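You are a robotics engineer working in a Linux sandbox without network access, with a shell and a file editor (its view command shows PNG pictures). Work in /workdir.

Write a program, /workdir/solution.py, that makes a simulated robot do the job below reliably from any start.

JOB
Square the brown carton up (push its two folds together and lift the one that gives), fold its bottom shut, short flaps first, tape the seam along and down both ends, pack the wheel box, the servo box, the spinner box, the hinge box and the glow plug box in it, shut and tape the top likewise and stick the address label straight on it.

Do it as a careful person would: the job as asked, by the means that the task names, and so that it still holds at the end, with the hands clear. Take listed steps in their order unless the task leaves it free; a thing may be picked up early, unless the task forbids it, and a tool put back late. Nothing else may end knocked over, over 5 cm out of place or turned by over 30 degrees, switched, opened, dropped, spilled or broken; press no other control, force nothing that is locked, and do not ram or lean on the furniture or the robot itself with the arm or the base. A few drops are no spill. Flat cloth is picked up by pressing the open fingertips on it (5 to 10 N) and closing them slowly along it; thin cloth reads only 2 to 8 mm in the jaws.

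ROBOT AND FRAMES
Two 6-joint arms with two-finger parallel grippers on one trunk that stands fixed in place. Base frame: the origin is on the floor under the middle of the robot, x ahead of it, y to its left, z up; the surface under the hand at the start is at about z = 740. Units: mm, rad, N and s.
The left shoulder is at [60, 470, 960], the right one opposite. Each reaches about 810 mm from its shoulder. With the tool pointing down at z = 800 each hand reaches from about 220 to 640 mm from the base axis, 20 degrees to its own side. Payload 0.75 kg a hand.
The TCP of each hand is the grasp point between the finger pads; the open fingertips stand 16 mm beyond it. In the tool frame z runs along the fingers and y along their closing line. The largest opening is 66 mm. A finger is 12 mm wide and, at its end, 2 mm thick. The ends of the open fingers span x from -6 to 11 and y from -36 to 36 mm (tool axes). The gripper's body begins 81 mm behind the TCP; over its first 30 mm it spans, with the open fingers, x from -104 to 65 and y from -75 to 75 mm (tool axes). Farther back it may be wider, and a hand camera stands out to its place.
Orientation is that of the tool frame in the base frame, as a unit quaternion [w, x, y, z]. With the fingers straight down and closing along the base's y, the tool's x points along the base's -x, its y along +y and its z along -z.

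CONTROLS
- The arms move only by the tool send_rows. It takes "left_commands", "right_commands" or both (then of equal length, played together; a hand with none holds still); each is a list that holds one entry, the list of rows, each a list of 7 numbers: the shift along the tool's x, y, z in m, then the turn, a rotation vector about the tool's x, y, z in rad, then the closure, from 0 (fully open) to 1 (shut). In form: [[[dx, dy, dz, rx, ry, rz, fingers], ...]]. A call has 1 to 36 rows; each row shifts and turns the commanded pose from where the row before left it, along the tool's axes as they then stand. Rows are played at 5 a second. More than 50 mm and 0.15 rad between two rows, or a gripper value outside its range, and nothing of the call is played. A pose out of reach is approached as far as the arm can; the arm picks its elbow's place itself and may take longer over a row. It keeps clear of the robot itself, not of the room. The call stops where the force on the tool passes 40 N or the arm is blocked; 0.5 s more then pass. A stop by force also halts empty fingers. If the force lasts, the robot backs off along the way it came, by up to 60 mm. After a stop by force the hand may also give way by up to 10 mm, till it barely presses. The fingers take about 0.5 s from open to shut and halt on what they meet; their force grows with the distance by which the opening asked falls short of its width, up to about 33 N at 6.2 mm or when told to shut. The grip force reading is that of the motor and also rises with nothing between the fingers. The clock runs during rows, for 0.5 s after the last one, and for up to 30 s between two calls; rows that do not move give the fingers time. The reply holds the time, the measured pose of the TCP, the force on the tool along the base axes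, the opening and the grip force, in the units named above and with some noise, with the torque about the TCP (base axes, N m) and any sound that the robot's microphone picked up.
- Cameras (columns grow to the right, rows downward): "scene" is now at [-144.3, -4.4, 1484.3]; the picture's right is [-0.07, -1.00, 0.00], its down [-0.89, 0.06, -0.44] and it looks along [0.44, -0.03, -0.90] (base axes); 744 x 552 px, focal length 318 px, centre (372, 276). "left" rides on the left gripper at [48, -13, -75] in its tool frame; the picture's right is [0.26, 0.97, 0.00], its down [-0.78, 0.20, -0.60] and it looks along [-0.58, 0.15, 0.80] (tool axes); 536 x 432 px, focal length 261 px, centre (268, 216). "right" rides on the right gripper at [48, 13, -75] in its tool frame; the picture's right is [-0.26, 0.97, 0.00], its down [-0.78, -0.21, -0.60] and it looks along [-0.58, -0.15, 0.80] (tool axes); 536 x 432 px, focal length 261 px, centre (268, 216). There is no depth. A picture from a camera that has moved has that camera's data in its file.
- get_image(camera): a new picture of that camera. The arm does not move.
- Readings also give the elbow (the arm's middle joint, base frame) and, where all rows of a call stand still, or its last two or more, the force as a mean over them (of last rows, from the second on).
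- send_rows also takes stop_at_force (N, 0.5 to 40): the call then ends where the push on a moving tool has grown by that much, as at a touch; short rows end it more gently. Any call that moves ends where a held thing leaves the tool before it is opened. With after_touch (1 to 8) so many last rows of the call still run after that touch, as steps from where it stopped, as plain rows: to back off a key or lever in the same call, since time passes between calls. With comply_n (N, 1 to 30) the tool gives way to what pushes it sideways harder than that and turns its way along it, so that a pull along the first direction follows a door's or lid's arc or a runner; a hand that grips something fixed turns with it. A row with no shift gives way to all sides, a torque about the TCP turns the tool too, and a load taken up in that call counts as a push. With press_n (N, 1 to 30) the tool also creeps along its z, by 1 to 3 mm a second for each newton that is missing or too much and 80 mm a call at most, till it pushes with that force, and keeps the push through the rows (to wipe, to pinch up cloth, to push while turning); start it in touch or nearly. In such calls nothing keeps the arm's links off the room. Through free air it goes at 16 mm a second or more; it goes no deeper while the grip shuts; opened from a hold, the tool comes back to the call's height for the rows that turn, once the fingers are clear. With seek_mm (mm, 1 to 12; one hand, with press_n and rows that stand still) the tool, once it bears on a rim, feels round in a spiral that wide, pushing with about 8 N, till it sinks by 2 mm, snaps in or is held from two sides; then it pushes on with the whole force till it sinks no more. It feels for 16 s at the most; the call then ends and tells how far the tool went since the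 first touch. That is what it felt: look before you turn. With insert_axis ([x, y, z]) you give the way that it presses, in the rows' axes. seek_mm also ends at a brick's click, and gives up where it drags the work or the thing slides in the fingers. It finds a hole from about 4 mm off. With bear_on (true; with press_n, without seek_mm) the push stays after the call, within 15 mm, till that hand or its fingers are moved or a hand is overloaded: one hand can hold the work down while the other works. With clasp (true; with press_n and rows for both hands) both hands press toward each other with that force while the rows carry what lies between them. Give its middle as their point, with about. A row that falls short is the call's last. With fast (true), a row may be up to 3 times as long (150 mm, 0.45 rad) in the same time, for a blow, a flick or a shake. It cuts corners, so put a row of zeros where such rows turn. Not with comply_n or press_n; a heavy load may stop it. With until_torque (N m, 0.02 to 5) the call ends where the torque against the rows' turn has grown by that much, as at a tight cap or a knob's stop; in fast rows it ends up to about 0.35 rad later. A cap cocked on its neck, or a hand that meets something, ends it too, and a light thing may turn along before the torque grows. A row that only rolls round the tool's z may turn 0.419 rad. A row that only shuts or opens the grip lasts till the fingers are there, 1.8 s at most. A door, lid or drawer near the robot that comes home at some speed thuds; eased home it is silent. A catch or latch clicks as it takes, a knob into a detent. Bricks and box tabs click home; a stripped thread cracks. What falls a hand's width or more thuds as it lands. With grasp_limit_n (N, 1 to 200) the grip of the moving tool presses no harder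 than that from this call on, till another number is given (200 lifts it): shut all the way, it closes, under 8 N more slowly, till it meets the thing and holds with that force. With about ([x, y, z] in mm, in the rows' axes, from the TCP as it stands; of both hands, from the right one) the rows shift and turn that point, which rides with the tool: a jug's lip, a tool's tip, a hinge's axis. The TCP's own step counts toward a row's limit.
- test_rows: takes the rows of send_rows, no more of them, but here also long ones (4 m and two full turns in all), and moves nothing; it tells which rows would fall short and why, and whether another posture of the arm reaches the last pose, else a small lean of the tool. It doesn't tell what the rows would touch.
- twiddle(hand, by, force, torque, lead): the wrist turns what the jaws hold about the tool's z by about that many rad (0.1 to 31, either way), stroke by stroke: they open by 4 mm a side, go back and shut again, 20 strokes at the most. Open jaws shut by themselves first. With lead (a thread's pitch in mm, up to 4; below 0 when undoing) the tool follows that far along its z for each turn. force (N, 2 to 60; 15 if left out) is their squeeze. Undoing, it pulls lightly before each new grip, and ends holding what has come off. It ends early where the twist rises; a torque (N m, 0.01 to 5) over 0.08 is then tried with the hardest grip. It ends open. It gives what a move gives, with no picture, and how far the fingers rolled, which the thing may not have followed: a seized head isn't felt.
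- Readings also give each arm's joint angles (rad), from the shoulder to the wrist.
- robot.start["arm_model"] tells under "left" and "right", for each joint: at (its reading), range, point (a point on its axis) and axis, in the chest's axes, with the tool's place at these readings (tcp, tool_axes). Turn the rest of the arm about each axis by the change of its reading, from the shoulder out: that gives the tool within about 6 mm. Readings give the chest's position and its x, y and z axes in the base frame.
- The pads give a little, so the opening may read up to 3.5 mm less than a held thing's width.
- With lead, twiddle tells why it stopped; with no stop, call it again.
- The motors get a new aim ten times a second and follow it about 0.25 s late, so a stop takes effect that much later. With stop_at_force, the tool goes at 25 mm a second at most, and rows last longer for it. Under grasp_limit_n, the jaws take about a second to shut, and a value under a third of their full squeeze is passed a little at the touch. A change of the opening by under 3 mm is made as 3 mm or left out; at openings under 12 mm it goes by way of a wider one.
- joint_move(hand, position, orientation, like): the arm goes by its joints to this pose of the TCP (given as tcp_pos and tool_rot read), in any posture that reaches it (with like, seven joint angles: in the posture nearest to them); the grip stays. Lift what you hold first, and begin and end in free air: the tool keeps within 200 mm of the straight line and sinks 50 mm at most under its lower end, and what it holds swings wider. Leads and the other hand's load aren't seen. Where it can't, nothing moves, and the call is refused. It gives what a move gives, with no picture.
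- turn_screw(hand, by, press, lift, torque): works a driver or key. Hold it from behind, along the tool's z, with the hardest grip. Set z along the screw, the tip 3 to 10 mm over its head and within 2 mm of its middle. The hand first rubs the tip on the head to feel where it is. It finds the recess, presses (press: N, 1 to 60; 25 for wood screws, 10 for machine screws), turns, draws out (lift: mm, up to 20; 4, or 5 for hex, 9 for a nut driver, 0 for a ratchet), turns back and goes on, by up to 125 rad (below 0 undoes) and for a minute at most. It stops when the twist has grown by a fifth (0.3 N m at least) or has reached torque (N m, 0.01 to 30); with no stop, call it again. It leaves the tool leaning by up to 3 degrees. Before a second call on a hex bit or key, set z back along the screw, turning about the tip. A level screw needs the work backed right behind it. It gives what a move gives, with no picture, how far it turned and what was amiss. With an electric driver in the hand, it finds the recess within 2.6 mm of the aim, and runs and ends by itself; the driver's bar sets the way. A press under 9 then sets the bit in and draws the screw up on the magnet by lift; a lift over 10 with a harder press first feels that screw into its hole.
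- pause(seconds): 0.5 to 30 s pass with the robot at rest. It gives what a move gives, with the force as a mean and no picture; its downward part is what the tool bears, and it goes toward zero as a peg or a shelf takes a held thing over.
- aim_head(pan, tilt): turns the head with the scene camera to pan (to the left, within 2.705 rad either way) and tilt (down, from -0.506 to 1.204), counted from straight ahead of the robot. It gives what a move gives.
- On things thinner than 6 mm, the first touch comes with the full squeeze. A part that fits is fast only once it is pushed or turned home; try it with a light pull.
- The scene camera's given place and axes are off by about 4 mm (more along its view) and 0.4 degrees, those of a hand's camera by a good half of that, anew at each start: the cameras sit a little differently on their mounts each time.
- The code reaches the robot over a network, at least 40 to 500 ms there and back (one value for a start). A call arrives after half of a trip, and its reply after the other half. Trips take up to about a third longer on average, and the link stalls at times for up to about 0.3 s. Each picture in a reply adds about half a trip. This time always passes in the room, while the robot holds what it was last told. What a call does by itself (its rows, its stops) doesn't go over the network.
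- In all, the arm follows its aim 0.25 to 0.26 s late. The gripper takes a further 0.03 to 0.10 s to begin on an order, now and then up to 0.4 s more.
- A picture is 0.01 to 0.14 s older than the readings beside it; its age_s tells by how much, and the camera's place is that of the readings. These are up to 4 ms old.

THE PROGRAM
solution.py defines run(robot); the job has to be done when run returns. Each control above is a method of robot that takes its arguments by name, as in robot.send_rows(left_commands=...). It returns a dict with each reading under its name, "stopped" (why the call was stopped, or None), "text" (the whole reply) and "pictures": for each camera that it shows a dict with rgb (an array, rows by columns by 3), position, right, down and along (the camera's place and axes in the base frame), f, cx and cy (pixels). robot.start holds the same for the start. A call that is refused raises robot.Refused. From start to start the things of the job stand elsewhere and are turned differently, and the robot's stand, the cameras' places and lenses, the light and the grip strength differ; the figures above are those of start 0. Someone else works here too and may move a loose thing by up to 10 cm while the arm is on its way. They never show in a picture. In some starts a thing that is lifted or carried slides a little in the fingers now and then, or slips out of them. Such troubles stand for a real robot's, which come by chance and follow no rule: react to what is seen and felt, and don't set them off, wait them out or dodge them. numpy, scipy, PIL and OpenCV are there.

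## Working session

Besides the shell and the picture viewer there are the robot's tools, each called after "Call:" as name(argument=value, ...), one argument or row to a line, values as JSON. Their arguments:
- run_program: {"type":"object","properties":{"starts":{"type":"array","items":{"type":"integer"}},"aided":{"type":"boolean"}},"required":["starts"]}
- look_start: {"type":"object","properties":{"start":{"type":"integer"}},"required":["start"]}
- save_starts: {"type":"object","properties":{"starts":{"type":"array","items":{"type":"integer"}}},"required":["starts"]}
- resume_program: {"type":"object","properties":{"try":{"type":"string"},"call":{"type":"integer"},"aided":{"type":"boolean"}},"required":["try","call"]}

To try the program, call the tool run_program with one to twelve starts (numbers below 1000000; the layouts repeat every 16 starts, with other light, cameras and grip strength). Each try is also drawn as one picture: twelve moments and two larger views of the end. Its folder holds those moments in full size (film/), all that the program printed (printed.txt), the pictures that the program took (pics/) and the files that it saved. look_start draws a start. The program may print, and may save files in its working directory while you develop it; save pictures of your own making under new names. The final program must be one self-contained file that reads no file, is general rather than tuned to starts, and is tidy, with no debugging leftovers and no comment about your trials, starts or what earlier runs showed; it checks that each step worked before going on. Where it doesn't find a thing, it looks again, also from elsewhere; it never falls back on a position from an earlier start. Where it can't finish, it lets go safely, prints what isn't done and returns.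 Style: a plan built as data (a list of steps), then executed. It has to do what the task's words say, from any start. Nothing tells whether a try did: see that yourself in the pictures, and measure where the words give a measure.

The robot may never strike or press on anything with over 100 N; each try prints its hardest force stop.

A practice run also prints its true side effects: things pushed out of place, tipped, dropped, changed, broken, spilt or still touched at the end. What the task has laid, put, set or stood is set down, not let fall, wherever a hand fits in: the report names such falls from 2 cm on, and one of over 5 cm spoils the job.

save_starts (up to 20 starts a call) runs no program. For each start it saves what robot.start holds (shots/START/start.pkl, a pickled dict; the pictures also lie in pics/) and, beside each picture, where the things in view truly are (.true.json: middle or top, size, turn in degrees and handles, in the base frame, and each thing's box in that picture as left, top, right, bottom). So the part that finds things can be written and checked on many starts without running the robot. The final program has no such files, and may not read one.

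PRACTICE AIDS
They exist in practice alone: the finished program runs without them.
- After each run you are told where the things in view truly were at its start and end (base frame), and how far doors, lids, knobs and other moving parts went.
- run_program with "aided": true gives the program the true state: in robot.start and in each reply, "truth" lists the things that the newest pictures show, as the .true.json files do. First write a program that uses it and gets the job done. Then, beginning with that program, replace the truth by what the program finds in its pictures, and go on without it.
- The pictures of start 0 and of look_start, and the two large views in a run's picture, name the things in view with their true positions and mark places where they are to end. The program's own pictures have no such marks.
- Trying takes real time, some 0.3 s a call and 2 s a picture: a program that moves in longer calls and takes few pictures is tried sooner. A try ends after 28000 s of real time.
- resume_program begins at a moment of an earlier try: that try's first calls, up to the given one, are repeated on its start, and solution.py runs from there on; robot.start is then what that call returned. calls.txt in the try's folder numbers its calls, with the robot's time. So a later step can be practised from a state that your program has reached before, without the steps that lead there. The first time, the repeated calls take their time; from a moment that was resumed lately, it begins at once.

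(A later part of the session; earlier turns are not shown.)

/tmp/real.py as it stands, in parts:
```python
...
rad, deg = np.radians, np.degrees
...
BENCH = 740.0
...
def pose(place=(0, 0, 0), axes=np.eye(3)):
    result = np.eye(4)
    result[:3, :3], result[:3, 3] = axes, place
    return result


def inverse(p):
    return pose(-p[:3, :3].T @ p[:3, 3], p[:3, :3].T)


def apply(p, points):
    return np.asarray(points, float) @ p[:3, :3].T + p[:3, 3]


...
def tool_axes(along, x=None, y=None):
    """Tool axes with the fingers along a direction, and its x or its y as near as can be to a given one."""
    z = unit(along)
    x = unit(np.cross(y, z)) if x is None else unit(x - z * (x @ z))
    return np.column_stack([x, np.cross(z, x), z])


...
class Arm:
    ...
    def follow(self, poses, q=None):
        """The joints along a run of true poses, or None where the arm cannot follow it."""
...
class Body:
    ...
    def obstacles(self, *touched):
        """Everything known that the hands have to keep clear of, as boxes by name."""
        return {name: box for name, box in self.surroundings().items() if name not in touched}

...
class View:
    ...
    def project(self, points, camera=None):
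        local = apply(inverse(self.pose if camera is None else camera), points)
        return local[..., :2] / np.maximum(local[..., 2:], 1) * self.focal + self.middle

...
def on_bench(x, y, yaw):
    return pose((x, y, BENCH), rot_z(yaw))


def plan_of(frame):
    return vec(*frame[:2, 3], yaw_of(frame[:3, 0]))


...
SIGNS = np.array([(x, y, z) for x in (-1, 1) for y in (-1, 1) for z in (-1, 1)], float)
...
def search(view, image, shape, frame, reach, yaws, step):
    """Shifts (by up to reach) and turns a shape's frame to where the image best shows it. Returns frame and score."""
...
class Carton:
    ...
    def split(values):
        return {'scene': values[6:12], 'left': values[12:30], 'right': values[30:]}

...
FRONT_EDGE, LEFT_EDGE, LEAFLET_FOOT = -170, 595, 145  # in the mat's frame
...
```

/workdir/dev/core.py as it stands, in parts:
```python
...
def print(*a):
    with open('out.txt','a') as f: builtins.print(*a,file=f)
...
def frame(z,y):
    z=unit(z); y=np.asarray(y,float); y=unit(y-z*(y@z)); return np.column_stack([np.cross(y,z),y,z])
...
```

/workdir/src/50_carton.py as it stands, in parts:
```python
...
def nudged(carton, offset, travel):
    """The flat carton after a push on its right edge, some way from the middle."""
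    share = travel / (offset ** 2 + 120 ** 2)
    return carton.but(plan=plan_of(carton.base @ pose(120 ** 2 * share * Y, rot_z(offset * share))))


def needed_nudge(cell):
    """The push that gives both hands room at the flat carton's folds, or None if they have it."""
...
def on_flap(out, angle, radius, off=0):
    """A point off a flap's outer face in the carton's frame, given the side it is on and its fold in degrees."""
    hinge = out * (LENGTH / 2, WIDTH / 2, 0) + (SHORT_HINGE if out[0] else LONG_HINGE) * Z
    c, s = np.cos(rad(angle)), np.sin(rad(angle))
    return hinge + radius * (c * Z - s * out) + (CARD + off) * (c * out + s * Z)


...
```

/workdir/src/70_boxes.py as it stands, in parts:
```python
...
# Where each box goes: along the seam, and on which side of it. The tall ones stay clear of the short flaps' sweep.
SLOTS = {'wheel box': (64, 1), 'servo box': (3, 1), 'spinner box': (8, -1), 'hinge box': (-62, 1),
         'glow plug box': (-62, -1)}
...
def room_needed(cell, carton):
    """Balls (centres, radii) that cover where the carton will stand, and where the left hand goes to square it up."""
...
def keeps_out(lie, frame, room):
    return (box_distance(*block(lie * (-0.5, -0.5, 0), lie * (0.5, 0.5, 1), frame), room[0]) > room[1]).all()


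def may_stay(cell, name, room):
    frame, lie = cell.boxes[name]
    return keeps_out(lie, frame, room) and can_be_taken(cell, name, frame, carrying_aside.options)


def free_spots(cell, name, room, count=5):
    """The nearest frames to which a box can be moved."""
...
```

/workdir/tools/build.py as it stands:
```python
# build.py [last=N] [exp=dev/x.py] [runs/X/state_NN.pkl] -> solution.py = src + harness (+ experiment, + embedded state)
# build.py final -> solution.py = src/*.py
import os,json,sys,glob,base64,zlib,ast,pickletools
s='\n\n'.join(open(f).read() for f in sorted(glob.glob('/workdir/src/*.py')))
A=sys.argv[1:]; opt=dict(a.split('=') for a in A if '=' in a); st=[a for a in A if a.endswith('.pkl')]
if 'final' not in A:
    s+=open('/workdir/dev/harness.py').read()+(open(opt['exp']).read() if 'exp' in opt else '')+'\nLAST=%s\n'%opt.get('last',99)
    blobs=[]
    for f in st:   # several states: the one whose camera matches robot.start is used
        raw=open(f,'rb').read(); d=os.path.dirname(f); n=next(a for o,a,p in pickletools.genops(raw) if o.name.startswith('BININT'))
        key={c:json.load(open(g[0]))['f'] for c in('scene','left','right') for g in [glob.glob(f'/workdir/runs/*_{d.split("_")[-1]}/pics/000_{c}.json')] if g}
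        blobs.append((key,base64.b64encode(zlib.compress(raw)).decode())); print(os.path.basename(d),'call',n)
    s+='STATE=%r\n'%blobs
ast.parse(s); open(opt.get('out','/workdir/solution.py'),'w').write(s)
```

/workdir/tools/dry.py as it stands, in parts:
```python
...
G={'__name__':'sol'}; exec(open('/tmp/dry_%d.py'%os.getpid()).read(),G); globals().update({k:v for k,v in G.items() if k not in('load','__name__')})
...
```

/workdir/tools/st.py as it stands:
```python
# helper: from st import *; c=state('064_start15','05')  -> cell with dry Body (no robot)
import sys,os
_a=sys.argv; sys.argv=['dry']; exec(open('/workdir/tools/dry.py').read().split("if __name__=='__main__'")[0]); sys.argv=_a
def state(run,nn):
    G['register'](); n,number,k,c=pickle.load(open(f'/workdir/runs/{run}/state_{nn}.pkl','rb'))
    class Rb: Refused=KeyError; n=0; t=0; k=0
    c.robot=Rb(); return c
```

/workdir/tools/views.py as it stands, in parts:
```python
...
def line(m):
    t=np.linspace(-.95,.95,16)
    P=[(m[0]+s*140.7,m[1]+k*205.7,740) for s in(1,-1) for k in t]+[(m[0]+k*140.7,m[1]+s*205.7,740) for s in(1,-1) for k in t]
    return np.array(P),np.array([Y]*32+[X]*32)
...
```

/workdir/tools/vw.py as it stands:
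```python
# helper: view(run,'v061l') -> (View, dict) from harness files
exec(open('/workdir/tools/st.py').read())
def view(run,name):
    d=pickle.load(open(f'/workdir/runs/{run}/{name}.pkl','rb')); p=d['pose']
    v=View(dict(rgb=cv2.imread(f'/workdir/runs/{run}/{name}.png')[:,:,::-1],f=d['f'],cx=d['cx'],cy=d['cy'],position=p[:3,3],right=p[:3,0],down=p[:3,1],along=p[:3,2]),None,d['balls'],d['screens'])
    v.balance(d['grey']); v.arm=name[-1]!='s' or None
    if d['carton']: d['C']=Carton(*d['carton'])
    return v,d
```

```bash
cd /workdir; sed -n 1,200p dev/harness.py 2>/dev/null || cat tools/build.py | head -60
```

```text
# ================= development harness =================
import pickle, builtins, base64, traceback, zlib, time, sys, types
np.set_printoptions(precision=1, suppress=True, linewidth=200)
def log(*a):
    with open('out.txt','a') as f: builtins.print(*a,file=f)
def register():
    m=sys.modules.setdefault('sol',types.ModuleType('sol'))
    for k,v in list(globals().items()):
        if isinstance(v,type) and v.__module__ in('<run_path>','__main__','sol'): v.__module__='sol'; setattr(m,k,v)
class Spy:
    def __init__(s,robot): s.r=robot; s.start=robot.start; s.Refused=robot.Refused; s.n=0; s.truth={}; s.k=0; s.t=0; s.step=''; s.last=robot.start
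    def __getattr__(s,name):
        f=getattr(s.r,name)
        def g(**kw):
            r=f(**kw)
            if name!='test_rows': s.n+=1
            if 't' in r: s.t=r['t']; s.last=r
            if name=='get_image': s.truth={t['name']:t for t in r.get('truth',[])}; s.pic=r['pictures'][kw['camera']]
            extra=[l for l in r['text'].split('\n') if not l.startswith(('t:','left_','right_','left joints','right joints','chest','head','stops so','taken'))]
            if extra and name!='test_rows': log('     TEXT',s.n,[e[:200] for e in extra])
            return r
        return g
VERB=[1]
_play=Body.play
def _p(self,tracks,widths=None):
    goals={a:a.true(t[-1]) for a,t in tracks.items()}
    try: _play(self,tracks,widths)
    finally:
      if VERB[0]: log(f'    m {self.robot.n:3d} {self.robot.t:4.0f}s',*[f"{a.side[0]}{g[:3,3].round().astype(int)} e{a.at[:3,3]-g[:3,3]} {deg(gap(a.at,g)[1]):.1f} F{vec(*self.robot.last[a.side+'_ft_force']).round().astype(int)} w{a.width} g{self.robot.last[a.side+'_grasp_force']:.0f}" for a,g in goals.items()])
Body.play=_p
_choose=Body.choose
def _c(self,action,**details):
    ways=_choose(self,action,**details); width,obstacles,make=action.width,self.obstacles(*action.touched),action.make
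    for a,w in ways.items():
        g=self.gaps(a,w.track,width,obstacles,ways[self.other(a)].track if len(ways)>1 else [self.other(a).aim])
        log('   way',make.__name__,a.side[0],{k:(plan_of(v).round() if np.ndim(v)==2 else v) for k,v in w.option.items()},'cost %.1f'%w.cost,'slack %.2f q5 %.2f q3 %.2f'%(a.slack(w.track),np.abs(w.track[:,4]).min(),w.track[:,2].min()),{k:round(v) for k,v in g.items() if v<12 and k!='bench'})
    return ways
Body.choose=_c
def truth_line(T):
    s=' '.join(''.join(w[0] for w in n.split()[2:])+'='+str(int(t['now'])) for n,t in sorted(T.items()) if 'now' in t and 'brown' in n)
    for n in('brown carton','brown carton inside'):
        if n in T: s+=f" {n[-3:]}{T[n].get('centre') or T[n].get('top')} {T[n]['yaw']} {T[n].get('tilt')}"
    return s
_look=Cell.look
def _l(self,arm=None):
    v=_look(self,arm); r=self.robot; r.k+=1; p=r.pic; cam=arm.side if arm else 'scene'
    if hasattr(r,'r') and r.step!='survey the bench' or not arm:
        f=f'v{r.k:03d}{cam[0]}'; cv2.imwrite(f+'.png',p['rgb'][:,:,::-1],[cv2.IMWRITE_PNG_COMPRESSION,1])
        pickle.dump(dict(pose=v.pose,f=p['f'],cx=p['cx'],cy=p['cy'],balls=v.balls,screens=v.screens,grey=self.greys.get(cam),truth=r.truth,step=r.step,call=r.n,mat=self.mat,at=[a.at for a in self.arms],grasp=[a.grasp for a in self.arms],
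            carton=self.carton and (self.carton.stance,self.carton.plan,self.carton.corner,self.carton.flaps)),open(f+'.pkl','wb'))
        log('    look',f,r.n,truth_line(r.truth) if not arm else '')
    return v
Cell.look=_l
_see=Cell.see_carton
def _s(self,*o):
    c=_see(self,*o); log('   carton',c.stance,c.plan[:2].round(),'az %.0f corner %.0f'%(deg(c.plan[2]),deg(c.corner)),deg(c.flaps).round(),'sup %.2f'%c.support); return c
Cell.see_carton=_s
_init=Trouble.__init__
def _t(self,*a): log('  TROUBLE',*a); _init(self,*a)
Trouble.__init__=_t
def save(cell,name,number=0):
    r=cell.robot; cell.robot=None; register()
    d=cell.doubtful; cell.doubtful=None if d is None else d.astype('u1')
    pickle.dump((r.n,number,r.k,cell),open(f'state_{name}.pkl','wb')); cell.robot=r; cell.doubtful=d
def begin(robot):
    if not STATE: return Cell(robot),0
    register(); S=robot.start; states=[pickle.loads(zlib.decompress(base64.b64decode(e[1]))) for e in STATE]
    def off(i):
        if 'right_tcp_pos' in S: return sum(norm(a.read_pose[:3,3]-S[a.side+'_tcp_pos']) for a in states[i][3].arms)
        return sum(abs(STATE[i][0].get(c,0)-p['f']) for c,p in (S.get('pictures') or {}).items())
    robot.n,number,robot.k,cell=states[min(range(len(states)),key=off)]; cell.robot=robot
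    if cell.doubtful is not None: cell.doubtful=np.float32(cell.doubtful)
    for k,v in dict(trail=[],attempt=0,label_on_top=None,gun_place=cell.gun).items(): cell.__dict__.setdefault(k,v)
    for a in cell.arms:
        if not hasattr(a,'grasp'): a.hold(None)
        a.__dict__.setdefault('force',np.zeros(3))
    return cell,number
def steps(cell,first,last=99):
    for number,step in list(enumerate(PLAN))[first:last]:
        r=cell.robot; r.step=step.name; log(f'== {number} {step.name} (call {r.n}, {r.t:.0f}s, cpu {time.process_time():.0f})')
        def check(*a,step=step):
            ok=step.check(*a)
            if not ok: log('  CHECK FAILED',step.name)
            return ok
        amiss=carry_out(cell,step._replace(check=check))
        if amiss: log('GAVE UP',step.name,amiss); let_go(cell)
        if amiss and step.needed: return False
        save(cell,f'{number+1:02d}',number+1)
    log('END',cell.robot.n,'%.0fs'%cell.robot.t); return True
def experiment(cell,number): steps(cell,number,LAST)
def run(robot):
    try: experiment(*begin(Spy(robot)))
    except Exception: log(traceback.format_exc())
```

```bash
cd /workdir; cat src/20_sight.py
```

```text
# ---------------------------------------------------------------- pictures

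class View:
    """A picture, where its camera truly was, and what stood in its way: balls (centres, radii) and boxes."""

    def __init__(self, picture, arm=None, balls=(np.zeros((0, 3)), np.zeros(0)), screens=(STAND,)):
        self.rgb = np.asarray(picture['rgb'], np.float32)
        self.focal, self.middle = picture['f'], vec(picture['cx'], picture['cy'])
        axes = Rotation.from_matrix(np.column_stack([picture['right'], picture['down'], picture['along']]))
        self.pose = self.told = pose(picture['position'], axes.as_matrix())
        self.arm, self.balls, self.screens = arm, balls, screens
        self.doubtful = np.zeros(self.rgb.shape[:2], np.float32)
        if arm:
            self.joints = arm.joints.copy()
            self.residue = inverse(arm.ideal(arm.joints)) @ arm.read_pose
            self.mount = inverse(arm.read_pose) @ self.told
            self.pose = self.placed(arm.errors)

    def placed(self, errors):
        """The camera's pose under a guess at its errors (those of its arm, if it rides on one)."""
        if not self.arm:
            return self.told @ pose(errors[:3], rot(errors[3:]))
        mount = pose(self.mount[:3, 3] + errors[12:15], rot(errors[15:18]) @ self.mount[:3, :3])
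        return self.arm.true(self.joints, errors) @ self.residue @ mount

    @property
    def eye(self):
        return self.pose[:3, 3]

    def project(self, points, camera=None):
        local = apply(inverse(self.pose if camera is None else camera), points)
        return local[..., :2] / np.maximum(local[..., 2:], 1) * self.focal + self.middle

    def onto(self, pixels, height):
        """The points at some height that show in these pixels."""
        rays = (pixels - self.middle) / self.focal @ self.pose[:3, :2].T + self.pose[:3, 2]
        return self.eye + rays * (height - self.eye[2]) / rays[..., 2:]

    def sees(self, points, margin=4):
        """Which points lie inside the picture and are not hidden."""
        pixels = self.project(points)
        inside = ((pixels > margin) & (pixels < vec(*self.rgb.shape[1::-1]) - margin)).all(-1)
        centres, radii = self.balls[0] - self.eye, self.balls[1]
        far = norm(points - self.eye, axis=-1, keepdims=True)
        depth = (points - self.eye) / far @ centres.T
        square = (centres ** 2).sum(1)
        blocked = (depth > 0) & (depth < far) & (square - depth ** 2 < radii ** 2) & (square > 2 * radii ** 2)
        return inside & ~blocked.any(-1) & ~self.screened(points) & (self.sample(pixels, self.doubtful) < 0.5)

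    def screened(self, points):
        hidden = np.zeros(points.shape[:-1], bool)
        for frame, half in self.screens:
            eye = apply(inverse(frame), self.eye)
            rays = apply(inverse(frame), points) - eye + 1e-9
            low, high = (-half - 3 - eye) / rays, (half + 3 - eye) / rays
            enter, leave = np.minimum(low, high).max(-1), np.maximum(low, high).min(-1)
            hidden |= (enter < leave) & (enter > 0) & (enter < 1)
        return hidden

    def sample(self, pixels, image):
        """The image's values at an array of pixel places; zero outside it."""
        places = np.float32(np.clip(pixels - 0.5, -9, 9999)).reshape(1, -1, 2)
        parts = [cv2.remap(image, places[:, i:i + 30000], None, cv2.INTER_LINEAR)[0]
                 for i in range(0, places.shape[1], 30000)]
        return np.concatenate(parts or [image[0, :0]]).reshape(pixels.shape[:-1] + image.shape[2:])

    def at(self, points, image):
        return self.sample(self.project(points), image)

    def covered_by(self, solids, margin=0):
        """1 for the pixels on which convex solids fall, or within some pixels of them."""
        mask = np.zeros(self.rgb.shape[:2], np.uint8)
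        for pixels in np.clip(self.project(solids), -5000, 5000):
            cv2.fillConvexPoly(mask, cv2.convexHull(np.int32(pixels)), 1)
        return cv2.dilate(mask, np.ones((2 * margin + 1,) * 2, np.uint8))

    def profiles(self, pixels, normals, offsets, image):
        """The image along short lines through the pixels, smoothed a little across them."""
        lines = pixels[:, None] + normals[:, None] * offsets[..., None]
        return sum(self.sample(lines + k * normals[:, None, ::-1] * (1, -1), image) for k in (-1, 0, 1)) / 3

    def balance(self, grey):
        """Works out colour measures, given the colour that the bare bench has in this camera."""
        red, green, blue = np.moveaxis(cv2.GaussianBlur(self.rgb, (0, 0), 0.6) / np.float32(grey), 2, 0)
        self.light = (red + green + blue) / 3
        a, b = red - (green + blue) / 2, 0.866 * (green - blue)
        self.hue, self.saturation = deg(np.arctan2(b, a)), np.hypot(a, b) / (self.light + 0.08)
        self.redness = cv2.blur(red - green, (3, 3)) / (cv2.blur(red + green, (3, 3)) + 0.01)
        return self

    def tint(self, hue, spread, low, high):
        """0 to 1 for each pixel: how far its saturation goes from low to high, if it is near a hue (degrees)."""
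        off = np.abs(wrap(self.hue - hue, 360))
        return np.float32(ramp(self.saturation, low, high) * ramp(off, 1.3 * spread, 0.7 * spread))


def ramp(values, low, high):
    return np.clip((values - low) / (high - low), 0, 1)


def peaks(scores, offsets):
    """For each row of scores, the offset of its peak and the score there (zero if the peak is at an end)."""
    rows, best = np.arange(len(scores)), scores.argmax(1)
    k = np.clip(best, 1, len(offsets) - 2)
    a, b, c = (scores[rows, k + d] for d in (-1, 0, 1))
    share = np.clip(0.5 * (a - c) / np.minimum(a - 2 * b + c, -1e-6), -1, 1)
    return offsets[k] + share * (offsets[1] - offsets[0]), np.where(best == k, b, 0)


def grid(xs, ys, z=0):
    return np.array([(x, y, z) for x in xs for y in ys], float)


def on_bench(x, y, yaw):
    return pose((x, y, BENCH), rot_z(yaw))


def plan_of(frame):
    return vec(*frame[:2, 3], yaw_of(frame[:3, 0]))


# ---------------------------------------------------------------- fitting shapes to pictures
# A shape is an array of convex solids, each given by its corners.

SIGNS = np.array([(x, y, z) for x in (-1, 1) for y in (-1, 1) for z in (-1, 1)], float)


def cuboid(low, high):
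    return (vec(*high) + low + SIGNS * (vec(*high) - low)) / 2


def outline(view, shape, count=150):
    """Points along a shape's outline, as weights on its corners, and the outward normals in the picture."""
    pixels = view.project(shape).reshape(-1, 2)
    hulls = [k * len(solid) + cv2.convexHull(np.float32(solid), returnPoints=False).ravel()
             for k, solid in enumerate(pixels.reshape(len(shape), -1, 2))]
    starts, ends = np.concatenate(hulls), np.concatenate([np.roll(hull, -1) for hull in hulls])
    runs = pixels[ends] - pixels[starts]
    lengths = norm(runs, axis=1) + 1e-9
    normals = runs[:, ::-1] * (1, -1) / lengths[:, None]
    spacing = max(1.5, cv2.arcLength(cv2.convexHull(np.float32(pixels)), True) / count)
    counts = np.round(lengths / spacing).astype(int)
    edge = np.repeat(np.arange(len(counts)), counts)
    share = np.concatenate([(np.arange(n) + 0.5) / max(n, 1) for n in counts])
    weights = np.zeros((len(edge), len(pixels)))
    weights[np.arange(len(edge)), starts[edge]], weights[np.arange(len(edge)), ends[edge]] = 1 - share, share
    beside = view.project(weights @ shape.reshape(-1, 3)) + 0.2 * normals[edge]
    beyond = beside @ normals.T - (pixels[starts] * normals).sum(1)
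    firsts = np.cumsum([0] + [len(hull) for hull in hulls[:-1]])
    free = (np.maximum.reduceat(beyond, firsts, axis=1) > 0).all(1)
    return weights[free], normals[edge][free]


def search(view, image, shape, frame, reach, yaws, step):
    """Shifts (by up to reach) and turns a shape's frame to where the image best shows it. Returns frame and score."""
    steps = np.arange(-reach, reach + 1e-6, step)
    shifts = grid(steps, steps)
    best = frame, 0
    for yaw in yaws:
        trial = turned(frame, yaw * Z, frame[:3, 3])
        weights, normals = outline(view, apply(trial, shape), 70)
        points = weights @ apply(trial, shape).reshape(-1, 3)
        out = 1.2 * step * normals @ view.pose[:3, :2].T
        places = points + shifts[:, None]
        falls = view.at(places - out, image) - view.at(places + out, image)
        scores = (falls * ~view.screened(places + out)).mean(1) if len(points) else np.zeros(1)
        if scores.max() > best[1]:
            best = shifted(trial, shifts[scores.argmax()]), scores.max()
    return best


def edges_in(image):
    """A marker that finds where an image falls off near a shape's outline."""
    def mark(view, shape, reach):
        weights, normals = outline(view, shape)
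        seen = view.sees(weights @ shape.reshape(-1, 3))
        weights, normals = weights[seen], normals[seen]
        if not seen.any():
            return weights, normals, normals, 0
        pixels = view.project(weights @ shape.reshape(-1, 3))
        offsets = np.arange(-reach - 2.5, reach + 2.51, 0.5)
        kernel = np.float32([[1, 2, 3, 3, 2, 0, -2, -3, -3, -2, -1]]) / 11
        falls = cv2.filter2D(view.profiles(pixels, normals, offsets, image), -1, kernel)[:, 5:-5]
        shift, fall = peaks(falls - 0.1 * (offsets[5:-5] / reach) ** 2, offsets[5:-5])
        pixels = pixels + normals * shift[:, None]
        inner, outer = (view.sample(pixels + k * normals, view.light) for k in (-3, 3))
        found = (fall > 0.25) & (inner > 0) & (outer > 0)
        return weights[found], normals[found], pixels[found], seen.sum()
    return mark


def adjust(sights, model, guess, spread, reaches):
    """Fits values so that shapes match pictures. A sight is a view and a marker; model(values) gives a camera pose
    and a shape for each. Returns the values and, for each sight, how many marks agree and how many were in sight."""
    steps = np.zeros(len(guess))
    for reach in reaches:
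        marks = []
        for (view, marker), (camera, shape) in zip(sights, model(guess + steps * spread)):
            view.pose = camera
            marks.append(marker(view, shape, reach))

        def misses(trial):
            placed = model(guess + trial * spread)
            return [((view.project(weights @ shape.reshape(-1, 3), camera) - pixels) * normals).sum(1)
                    for (view, _), (camera, shape), (weights, normals, pixels, _) in zip(sights, placed, marks)]

        def softened(trial):
            miss, scale = np.concatenate(misses(trial)), max(0.8, reach / 5)
            return np.r_[np.sign(miss) * scale * np.sqrt(np.log1p((miss / scale) ** 2)), 1.5 * trial]

        steps = least_squares(softened, steps, max_nfev=6).x
    return guess + steps * spread, np.array([((np.abs(miss) < 1.5).sum(), mark[3])
                                             for miss, mark in zip(misses(steps), marks)])


def fit(pictures, shape, guess, spread, reaches=(8, 5, 3, 3)):
    """Fits the values of a shape to (view, image) pairs. Returns them and the share of its outline borne out."""
    def model(values):
        solids = shape(values)
        return [(view.pose, solids) for view, _ in pictures]

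    sights = [(view, edges_in(image)) for view, image in pictures]
    values, counts = adjust(sights, model, vec(*guess), vec(*spread), reaches)
    return values, counts[:, 0].sum() / max(30, counts[:, 1].sum())


# ---------------------------------------------------------------- the carton
# Its frame lies in the middle of the walls: x along the seam, z toward the flaps that are worked on.

LENGTH, WIDTH, CARD = 220.0, 150.0, 3.5
LONG_HINGE, SHORT_HINGE, FLAP = 51.0, 47.0, 75.0
LYING = np.column_stack([Y, -Z, -X])
FLAT = rad(2)


def carton_shape(corner=PI / 2, upper=(0, 0, 0, 0), lower=(0, 0, 0, 0)):
    """Walls and flaps (on the sides +y, -x, -y, +x), each flap folded inward by its angle."""
    long, short = LENGTH * X, WIDTH * heading(corner)
    corners = np.array([long + short, short - long, -long - short, long - short]) / 2
    slabs = []
    for k in range(4):
        a, b = corners[k], corners[(k + 1) % 4]
        along, hinge = unit(b - a), SHORT_HINGE if k % 2 else LONG_HINGE
        out = vec(along[1], -along[0], 0)
        slabs.append((a - hinge * Z, b - a, 2 * hinge * Z, CARD * out))
        for up, angle in ((Z, upper[k]), (-Z, lower[k])):
            c, s = np.cos(angle), np.sin(angle)
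            slabs.append((a + hinge * up + 2 * along, b - a - 4 * along, FLAP * (c * up - s * out),
                          CARD * (c * out + s * up)))
    slabs = np.array(slabs)
    return slabs[:, :1] + (SIGNS + 1) / 2 @ slabs[:, 1:]


def lying(x, y, yaw, corner):
    """The frame of the carton as it lies on its front wall, bottom flaps toward the robot."""
    return on_bench(x, y, yaw) @ pose((CARD + WIDTH / 2 * np.sin(corner)) * Z, LYING)


def cardlike(view):
    return view.tint(35, 22, 0.08, 0.3) * np.float32(ramp(view.saturation, 0.92, 0.72))


class Carton:
    """A state of the carton: its stance ('lying', 'bottom up' or 'upright'), its place (x, y, yaw), the angle at its
    corners, and how far the flaps at its upper end are folded inward."""

    def __init__(self, stance, plan, corner=PI / 2, flaps=(0, 0, 0, 0)):
        self.stance, self.plan, self.corner, self.flaps = stance, vec(*plan), corner, vec(*flaps)
        self.base = on_bench(*plan)
        height = LONG_HINGE + (1 if stance == 'upright' else FLAP)
        self.frame = lying(*plan, corner) if stance == 'lying' else shifted(self.base, height * Z)
        self.solids = carton_shape(corner, flaps, [PI / 2 if stance == 'upright' else 0] * 4)
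        self.shape = apply(self.frame, self.solids)
        self.support = 0

    def but(self, **changes):
        return Carton(**{'stance': self.stance, 'plan': self.plan, 'corner': self.corner, 'flaps': self.flaps, **changes})

    @property
    def bounds(self):
        return block(self.solids.min((0, 1)), self.solids.max((0, 1)), self.frame)

    def fitted(self, view):
        """The like state that fits a picture best, with the share of its outline that the picture bears out."""
        def state(values):
            return Carton(self.stance, values[:3], values[3], values[4:])

        give = [0.002] * 5 if self.corner <= FLAT else [0.15] + [0.03] * 4 if self.stance == 'lying' else [0.08] + [0.25] * 4
        values, support = fit([(view, cardlike(view))], lambda v: state(v).shape,
                              np.r_[self.plan, self.corner, self.flaps], [15, 15, 0.15] + give, (10, 6, 4, 3))
        found = state(values).but(corner=self.corner) if self.corner <= FLAT else state(values)
        found.support = support
        return found

    def sought(self, view):
        """The same, for a carton that may have been moved."""
        rough, _ = search(view, cv2.blur(cardlike(view), (5, 5)), apply(inverse(self.base), self.shape), self.base,
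                          140, rad(np.arange(-48, 49, 6)), 7)
        return self.but(plan=plan_of(rough)).fitted(view)


def find_carton(view, likely):
    """The carton's state in a picture, given the states that it is likely to be in, or None."""
    found = max((guess.fitted(view) for guess in likely), key=lambda state: state.support)
    if found.support < 0.75:
        found = max([found] + [guess.sought(view) for guess in likely], key=lambda state: state.support)
    return found if found.support > 0.6 else None


# ---------------------------------------------------------------- the mat, by which all cameras are calibrated

MAT_HALF, LINE_HALF = vec(142, 207, 0), vec(140.7, 205.7, 0)
MAT = cuboid(-MAT_HALF, MAT_HALF)[None]
LINE = np.vstack([grid((-1, 1), np.linspace(-0.96, 0.96, 44)), grid(np.linspace(-0.95, 0.95, 30), (-1, 1))])
ARM_ERRORS = np.r_[0.02, 0.015, 0.015, 0.05, 0.04, 0.04, [4] * 3, [0.004] * 3, [2] * 3, [0.003] * 3]
HEAD_ERRORS = vec(4, 4, 7, 0.006, 0.006, 0.006)


def bluish(view):
    return view.tint(215, 40, 0.1, 0.3)


def white_line(view, points, reach):
    """A marker that finds the mat's white line near the points where it is expected."""
    inward = -np.trunc(LINE) @ rot_z(yaw_of(points[1] - points[0]) - PI / 2).T
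    pixels = view.project(points)
    runs = view.project(points + np.cross(inward, Z)) - pixels
    normals = runs[:, ::-1] * (1, -1) / (norm(runs, axis=1, keepdims=True) + 1e-9)
    scale = ((view.project(points + inward) - pixels) * normals).sum(1, keepdims=True)
    normals, beside = normals * np.sign(scale), np.maximum(2, 2.5 * np.abs(scale))
    offsets = np.arange(-reach, reach + 0.1, 0.5)
    on, inner, outer = (view.profiles(pixels, normals, offsets + k * beside, view.light) for k in (0, 1, -1))
    on_mat = view.profiles(pixels, normals, offsets + 1.6 * beside, bluish(view)) > 0.5
    shift, height = peaks((2 * on - inner - outer) / (on + 0.05) * on_mat * (on > np.maximum(inner, outer)), offsets)
    seen = view.sees(points, -reach)
    found = (height > 0.15) & seen
    return np.eye(len(points))[found], normals[found], (pixels + normals * shift[:, None])[found], seen.sum()


def bench_grey(views):
    """The colour of the bare bench in some views of one camera."""
    spots = grid(range(250, 600, 12), range(-650, 500, 12), BENCH)
    colours = np.vstack([view.at(spots, view.rgb)[view.sees(spots)] for view in views])
    colours = colours[np.ptp(colours, axis=1) < 0.2 * colours.mean(1)]
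    if len(colours) < 30:
        raise Trouble('a camera does not see the bench')
    light = colours.mean(1)
    return colours[(light >= np.percentile(light, 45)) & (light <= np.percentile(light, 75))].mean(0)


def find_mat(view):
    """The mat's rough frame in a picture of the head camera."""
    covered = np.maximum(bluish(view), 0.5 * cardlike(view))
    rough, _ = search(view, cv2.blur(covered, (5, 5)), MAT, on_bench(440, -80, 0), 220, rad(np.arange(-12, 13, 3)), 7)
    plan, support = fit([(view, bluish(view))], lambda p: apply(on_bench(*p), MAT), plan_of(rough), (30, 30, 0.1))
    if support < 0.15:
        raise Trouble('the packing mat is not to be seen')
    return on_bench(*plan)


def calibrate(views, mat, flat):
    """Fits the errors of all cameras and both arms so that the mat's line and the flat carton fall where the views
    show them. Returns the mat's frame, the errors by camera, and by camera how many marks agree."""
    shape, names = carton_shape(FLAT), [view.arm.side if view.arm else 'scene' for view in views]

    def split(values):
        return {'scene': values[6:12], 'left': values[12:30], 'right': values[30:]}

    def model(values):
        line, carton = apply(on_bench(*values[:3]), LINE * LINE_HALF), apply(lying(*values[3:6], FLAT), shape)
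        cameras = [view.placed(split(values)[name]) for view, name in zip(views, names)]
        return [(camera, part) for camera in cameras for part in (line, carton)]

    sights = [(view, marker) for view in views for marker in (white_line, edges_in(cardlike(view)))]
    values, counts = adjust(sights, model, np.r_[plan_of(mat), flat, np.zeros(42)],
                            np.r_[[10, 10, 0.02] * 2, HEAD_ERRORS, ARM_ERRORS, ARM_ERRORS], (32, 20, 10, 5, 3))
    agreeing = {name: counts[np.repeat(names, 2) == name, 0].sum() for name in set(names)}
    return on_bench(*values[:3]), split(values), agreeing
```

```bash
cd /workdir; cat > /tmp/o1.py <<'EOF'
exec(open('/workdir/tools/vw.py').read())
globals().update({k:v for k,v in G.items() if not k.startswith('__')})
import glob,re
ims=[]
for s in (68,65,66,72,75,77):
    run=f'093_start{s}'
    t=open(f'runs/{run}/out.txt').read().split('== 22 ')[1]
    name=re.search(r'look (v\d+s)',t).group(1)
    v,d=view(run,name)
    im=cv2.imread(f'runs/{run}/{name}.png'); C=d['C']
    c=v.project(apply(C.frame,(30,0,100))); x0,y0=int(c[0]-50),int(c[1]-50); K=5
    im=cv2.resize(im[y0:y0+100,x0:x0+100],None,fx=K,fy=K,interpolation=cv2.INTER_CUBIC); im=np.clip(255*(im/255.)**0.6,0,255).astype('u1')
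    P=lambda p:tuple(((v.project(p)-(x0,y0))*K).astype(int).tolist())
    for y in (-33,33):
        for x in (-6,11): cv2.circle(im,P(apply(d['at'][0],(x,y,16))),3,(0,255,0),-1)
    for o in (Y,-Y):
        a=deg(C.flaps[0 if o[1]>0 else 2]); p=apply(C.frame,on_flap(o,a,75))
        cv2.line(im,P(p-108*C.frame[:3,0]),P(p+108*C.frame[:3,0]),(0,0,255),1)
    print(s,apply(inverse(C.frame)@d['at'][0],[(2.5,-33,17),(2.5,33,17)]).round().tolist(),deg(C.flaps).round())
    ims.append(im)
cv2.imwrite('/tmp/m.png',np.vstack([np.hstack(ims[:3]),np.hstack(ims[3:])]))
EOF
python3 /tmp/o1.py
```

```text
Traceback (most recent call last):
  File "/tmp/o1.py", line 7, in <module>
    t=open(f'runs/{run}/out.txt').read().split('== 22 ')[1]
      ~~~~^^^^^^^^^^^^^^^^^^^^^^^
FileNotFoundError: [Errno 2] No such file or directory: 'runs/093_start68/out.txt'
```

View /tmp/m.png

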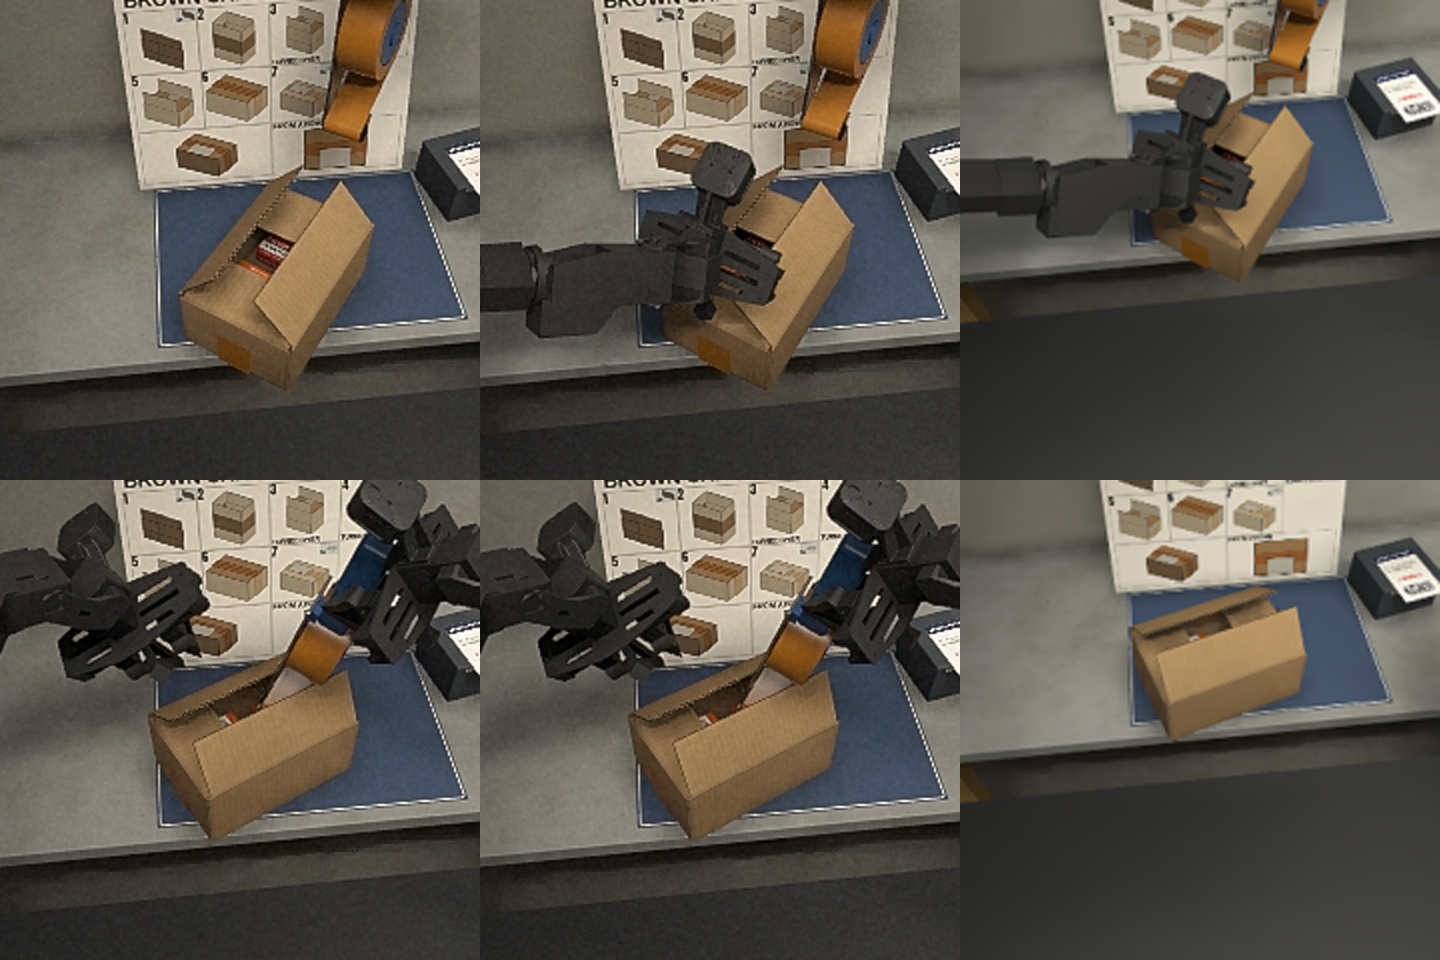

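```bash
cd /workdir; sed -i "s#f'runs/#f'/workdir/runs/#g" /tmp/o1.py; python3 /tmp/o1.py && echo ok
```

```text
68 [[47.0, 38.0, 119.0], [48.0, -28.0, 118.0]] [44. 92. 39. 92.]
65 [[50.0, 34.0, 117.0], [50.0, -32.0, 118.0]] [46. 90. 52. 92.]
66 [[52.0, 34.0, 115.0], [52.0, -32.0, 115.0]] [46. 90. 53. 92.]
72 [[52.0, 37.0, 112.0], [52.0, -29.0, 112.0]] [43. 91. 51. 92.]
75 [[53.0, 34.0, 112.0], [53.0, -32.0, 112.0]] [46. 92. 55. 92.]
77 [[50.0, 30.0, 112.0], [50.0, -36.0, 112.0]] [42. 89. 54. 92.]
ok
```

View /tmp/m.png

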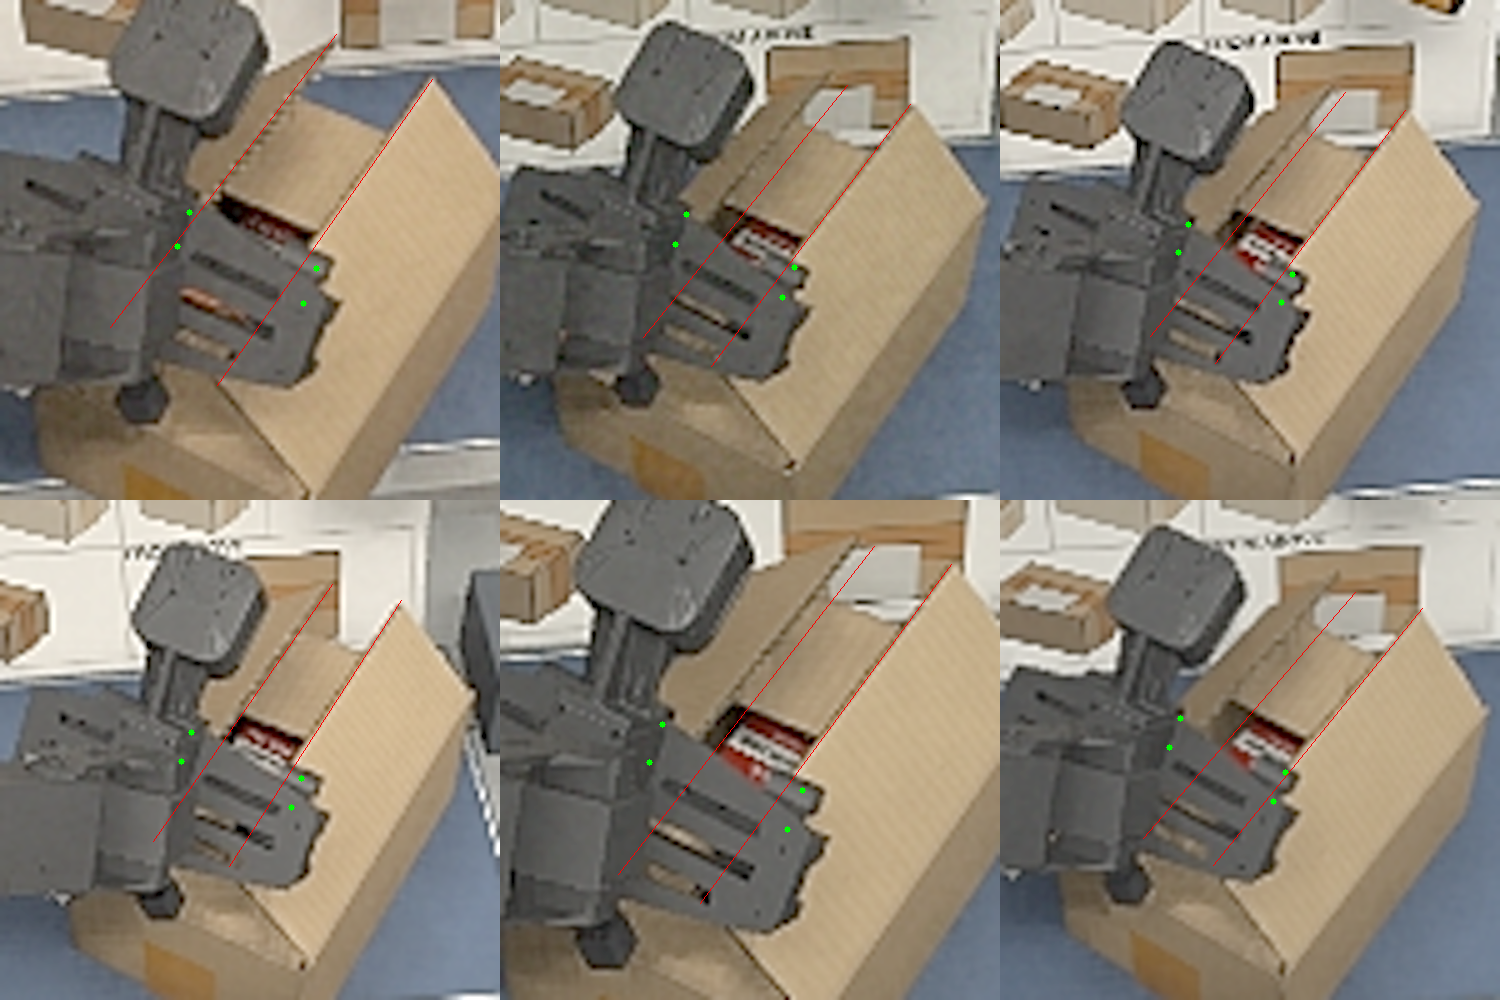

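```bash
cd /workdir; M=1 W=210 tools/brief 93 70 2 2 | head -60; for s in 65 66 68 71 72 73 74 75 76 77 78; do echo $s $(grep -A3 "^== 7 " runs/093_start$s/out.txt | grep -o "[bf]bf=[0-9]*" | head -2) $(grep -A3 "^== 21 " runs/093_start$s/out.txt | grep -o "[bf]tf=[0-9]*" | head -2); done
```

```text
== 2 make room for the carton (call 34, 38s, cpu 7)
 way push_on_the_folds l {facing: 1, skew: -15, offset: -18} cost 8.2 slack 0.39 q5 0.35 q3 1.40 {}
 way push_on_the_folds r {facing: 1, skew: 0, offset: -18} cost 4.6 slack 0.38 q5 1.22 q3 1.53 {}
 way carrying_aside l {quarter: 1, pitch: 30, skew: 0, side: 0, spot: array([543., 232., 1]), name: spinner box} cost 5.8 slack 0.27 q5 0.33 q3 1.07 {}
 m 35 45s l[519 84 850] e[0.8 -1.1 -2.8] 0.5 F[-6 6 2] w58.0 g0
 m 37 46s l[531 67 811] e[-0.2 0.1 -1.4] 0.6 F[-6 6 3] w66.0 g0
 m 38 47s l[531 67 811] e[1.9 -1.3 -0.9] 0.4 F[5 -4 -2] w66.0 g0
 m 39 48s l[531 67 811] e[0 -0.1 -2.7] 0.2 F[9 -8 -2] w66.0 g0
 m 40 50s l[544 52 776] e[1.2 0.4 -1.1] 0.7 F[-8 7 3] w66.0 g0
 m 41 51s l[544 52 776] e[1.2 -0.1 -1.4] 0.8 F[-3 3 2] w54.1 g24
 m 42 52s l[544 52 826] e[0 -0.8 -3] 0.7 F[2 0 -4] w54.1 g24
 m 43 56s l[539 235 776] e[-1.1 1.8 -0.9] 0.8 F[0 1 2] w54.1 g24
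 m 44 57s l[539 235 776] e[-1.1 2.1 -1.3] 0.7 F[-2 0 2] w63.2 g0
 m 45 58s l[511 255 837] e[1 1.9 -0.3] 0.6 F[6 -3 -4] w63.2 g0
 way carrying_aside l {quarter: 0, pitch: 17, skew: 0, side: 0, spot: array([543., 342., 2]), name: glow plug box} cost 1.7 slack 0.32 q5 0.84 q3 1.15 {spinner box: 12}
 m 46 61s l[446 82 843] e[2 0.9 -2.7] 1.3 F[-8 6 0] w52.0 g0
 m 48 62s l[442 69 800] e[1 1 -1.8] 0.9 F[-6 6 2] w56.2 g0
 m 49 63s l[442 69 800] e[2.2 -2.1 -0.1] 1.0 F[-7 5 2] w56.2 g0
 m 50 64s l[442 69 800] e[0.7 -0.8 -0.2] 0.3 F[-5 5 1] w56.2 g0
 m 51 66s l[438 58 762] e[0.4 0.5 1.2] 0.4 F[-5 5 3] w56.2 g0
 m 52 67s l[438 58 762] e[0.1 -0.8 1.2] 0.5 F[-6 7 3] w35.1 g24
 m 53 68s l[438 58 812] e[0.3 -0.5 -1.7] 0.2 F[1 0 -5] w35.1 g24
 m 54 72s l[542 345 762] e[-1 0 2.5] 0.2 F[-1 1 6] w35.1 g24
 m 55 74s l[542 345 762] e[-1.6 0.3 -0.8] 0.2 F[-1 0 3] w43.9 g0
 m 56 75s l[536 365 829] e[0.7 0.5 -1.7] 0.4 F[8 -1 -3] w43.9 g0
 way carrying_aside l {quarter: 0, pitch: 48, skew: 28, side: 0, spot: array([345., 364., 2]), name: hinge box} cost 15.6 slack 0.04 q5 0.66 q3 0.79 {}
 m 57 77s l[628 174 819] e[-2.7 0.9 1.7] 0.4 F[-8 1 2] w55.9 g0
 m 59 78s l[641 145 789] e[-0.1 1.6 0.5] 0.3 F[-7 4 3] w66.0 g0
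 m 60 79s l[641 145 789] e[-0 -0.6 -1] 0.2 F[-8 4 3] w66.0 g0
 m 61 81s l[656 119 762] e[-0 -0.4 -0.1] 0.4 F[-11 5 4] w66.0 g0
 m 62 82s l[656 119 762] e[0.2 -1.1 0] 0.2 F[0 0 3] w39.0 g24
 m 63 83s l[656 119 812] e[-1.2 -0.6 -4] 0.3 F[12 -5 -5] w39.0 g24
 m 64 88s l[343 372 762] e[4.3 0.4 1.1] 0.8 F[-4 0 3] w39.0 g24
 m 65 90s l[343 372 762] e[5 0.4 0.8] 1.2 F[-2 0 4] w47.8 g0
 m 66 91s l[333 423 809] e[3.9 0.7 -1.1] 0.9 F[-2 -1 -4] w47.8 g0
 TROUBLE no way is found for the carrying aside
 m 67 94s l[330 420 1080] e[-1.1 -1.3 2.6] 1.3 F[1 0 -4] w47.8 g0
 way push_on_the_folds l {facing: 1, skew: -15, offset: -18} cost 8.2 slack 0.39 q5 0.35 q3 1.40 {}
 way push_on_the_folds r {facing: 1, skew: 0, offset: -18} cost 4.6 slack 0.38 q5 1.22 q3 1.53 {}
 CHECK FAILED make room for the carton
 way push_on_the_folds l {facing: 1, skew: -15, offset: -18} cost 8.2 slack 0.39 q5 0.35 q3 1.40 {}
 way push_on_the_folds r {facing: 1, skew: 0, offset: -18} cost 4.6 slack 0.38 q5 1.22 q3 1.53 {}
 TROUBLE no way is found for the carrying aside
 way push_on_the_folds l {facing: 1, skew: -15, offset: -18} cost 8.2 slack 0.39 q5 0.35 q3 1.40 {}
 way push_on_the_folds r {facing: 1, skew: 0, offset: -18} cost 4.6 slack 0.38 q5 1.22 q3 1.53 {}
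 CHECK FAILED make room for the carton
 way push_on_the_folds l {facing: 1, skew: -15, offset: -18} cost 8.2 slack 0.39 q5 0.35 q3 1.40 {}
 way push_on_the_folds r {facing: 1, skew: 0, offset: -18} cost 4.6 slack 0.38 q5 1.22 q3 1.53 {}
 TROUBLE no way is found for the carrying aside
 way push_on_the_folds l {facing: 1, skew: -15, offset: -18} cost 8.2 slack 0.39 q5 0.35 q3 1.40 {}
 way push_on_the_folds r {facing: 1, skew: 0, offset: -18} cost 4.6 slack 0.38 q5 1.22 q3 1.53 {}
 CHECK FAILED make room for the carton
GAVE UP make room for the carton no way is found for the carrying aside
65 bbf=45 fbf=45 btf=44 ftf=40
66 bbf=45 fbf=46 btf=45 ftf=43
68 bbf=43 fbf=45 btf=44 ftf=39
71 bbf=45 fbf=45 btf=40 ftf=47
72 bbf=42 fbf=44 btf=44 ftf=48
73 bbf=42 fbf=45 btf=43 ftf=39
74 bbf=44 fbf=45 btf=37 ftf=43
75 bbf=45 fbf=45 btf=45 ftf=46
76 bbf=42 fbf=45 btf=42 ftf=38
77 bbf=40 fbf=46 btf=42 ftf=40
78 bbf=46 fbf=43
```

```bash
cd /workdir; cat > /tmp/r1.py <<'EOF'
exec(open('/workdir/tools/st.py').read())
globals().update({k:v for k,v in G.items() if not k.startswith('__')})
c=state('093_start70','02')
print('mat',plan_of(c.mat),'tap',c.taping_place,'pack',c.packing_place, FRONT_EDGE, LEFT_EDGE)
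B0=dict(c.boxes)
for n,(x,y,a) in {'spinner box':(538,235,-126),'hinge box':(346,352,98),'glow plug box':(538,341,106)}.items():
    c.boxes[n]=(on_bench(x,y,rad(a)),c.boxes[n][1])
c.left.aim=c.left.follow([pose((330,420,1080),tool_axes(-Z,x=-X))])[0]
nudge=needed_nudge(c); print('nudge',nudge)
ca=nudged(c.carton,**nudge) if nudge else c.carton
room=room_needed(c,ca)
K=1.5; im=np.full((1000,900,3),255,'u1')
P=lambda p:(int((480-p[1])*K),int((760-p[0])*K))
for ce,r in zip(*room):
    h=ce[2]-BENCH-35
    if h<r: cv2.circle(im,P(ce),int(K*np.sqrt(r*r-max(h,0)**2)),(200,200,255),-1)
for n,(f,l) in c.boxes.items():
    cv2.polylines(im,[np.int32([P(p) for p in apply(f,np.array([(-1,-1,0),(1,-1,0),(1,1,0),(-1,1,0)])*l/2)])],True,(0,0,0),2); cv2.putText(im,n[:5],P(f[:3,3]),0,.5,(0,0,255))
    print(n,l,'keeps out',keeps_out(l,f,room),'may stay',may_stay(c,n,room))
cv2.line(im,P((c.mat[0,3]+FRONT_EDGE,480)),P((c.mat[0,3]+FRONT_EDGE,-200)),(0,0,0)); cv2.line(im,P((200,c.mat[1,3]+LEFT_EDGE)),P((760,c.mat[1,3]+LEFT_EDGE)),(0,0,0))
cv2.circle(im,P(c.left.shoulder),int(540*K),(0,150,0)); cv2.circle(im,P(c.left.shoulder),int(230*K),(0,150,0))
for n in('leaflet','wall'):
    f,h=c.obstacles()[n]; cv2.polylines(im,[cv2.convexHull(np.int32([P(p) for p in apply(f,SIGNS*h)]))],True,(255,0,0),1)
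sp=free_spots(c,'servo box',room); print([plan_of(s).round() for s in sp])
cv2.imwrite('/tmp/m.png',im)
EOF
python3 /tmp/r1.py
```

```text
mat [ 469.8 -185.7    0. ] tap [384.8 -92.    2.4] pack [384.8  38.6   1.2] -170 595
nudge None
hinge box [58. 40. 20.] keeps out True may stay True
glow plug box [56. 36. 22.] keeps out True may stay True
wheel box [92. 50. 26.] keeps out True may stay True
servo box [62. 45. 30.] keeps out False may stay False
spinner box [56. 42. 40.] keeps out True may stay True
[]
```

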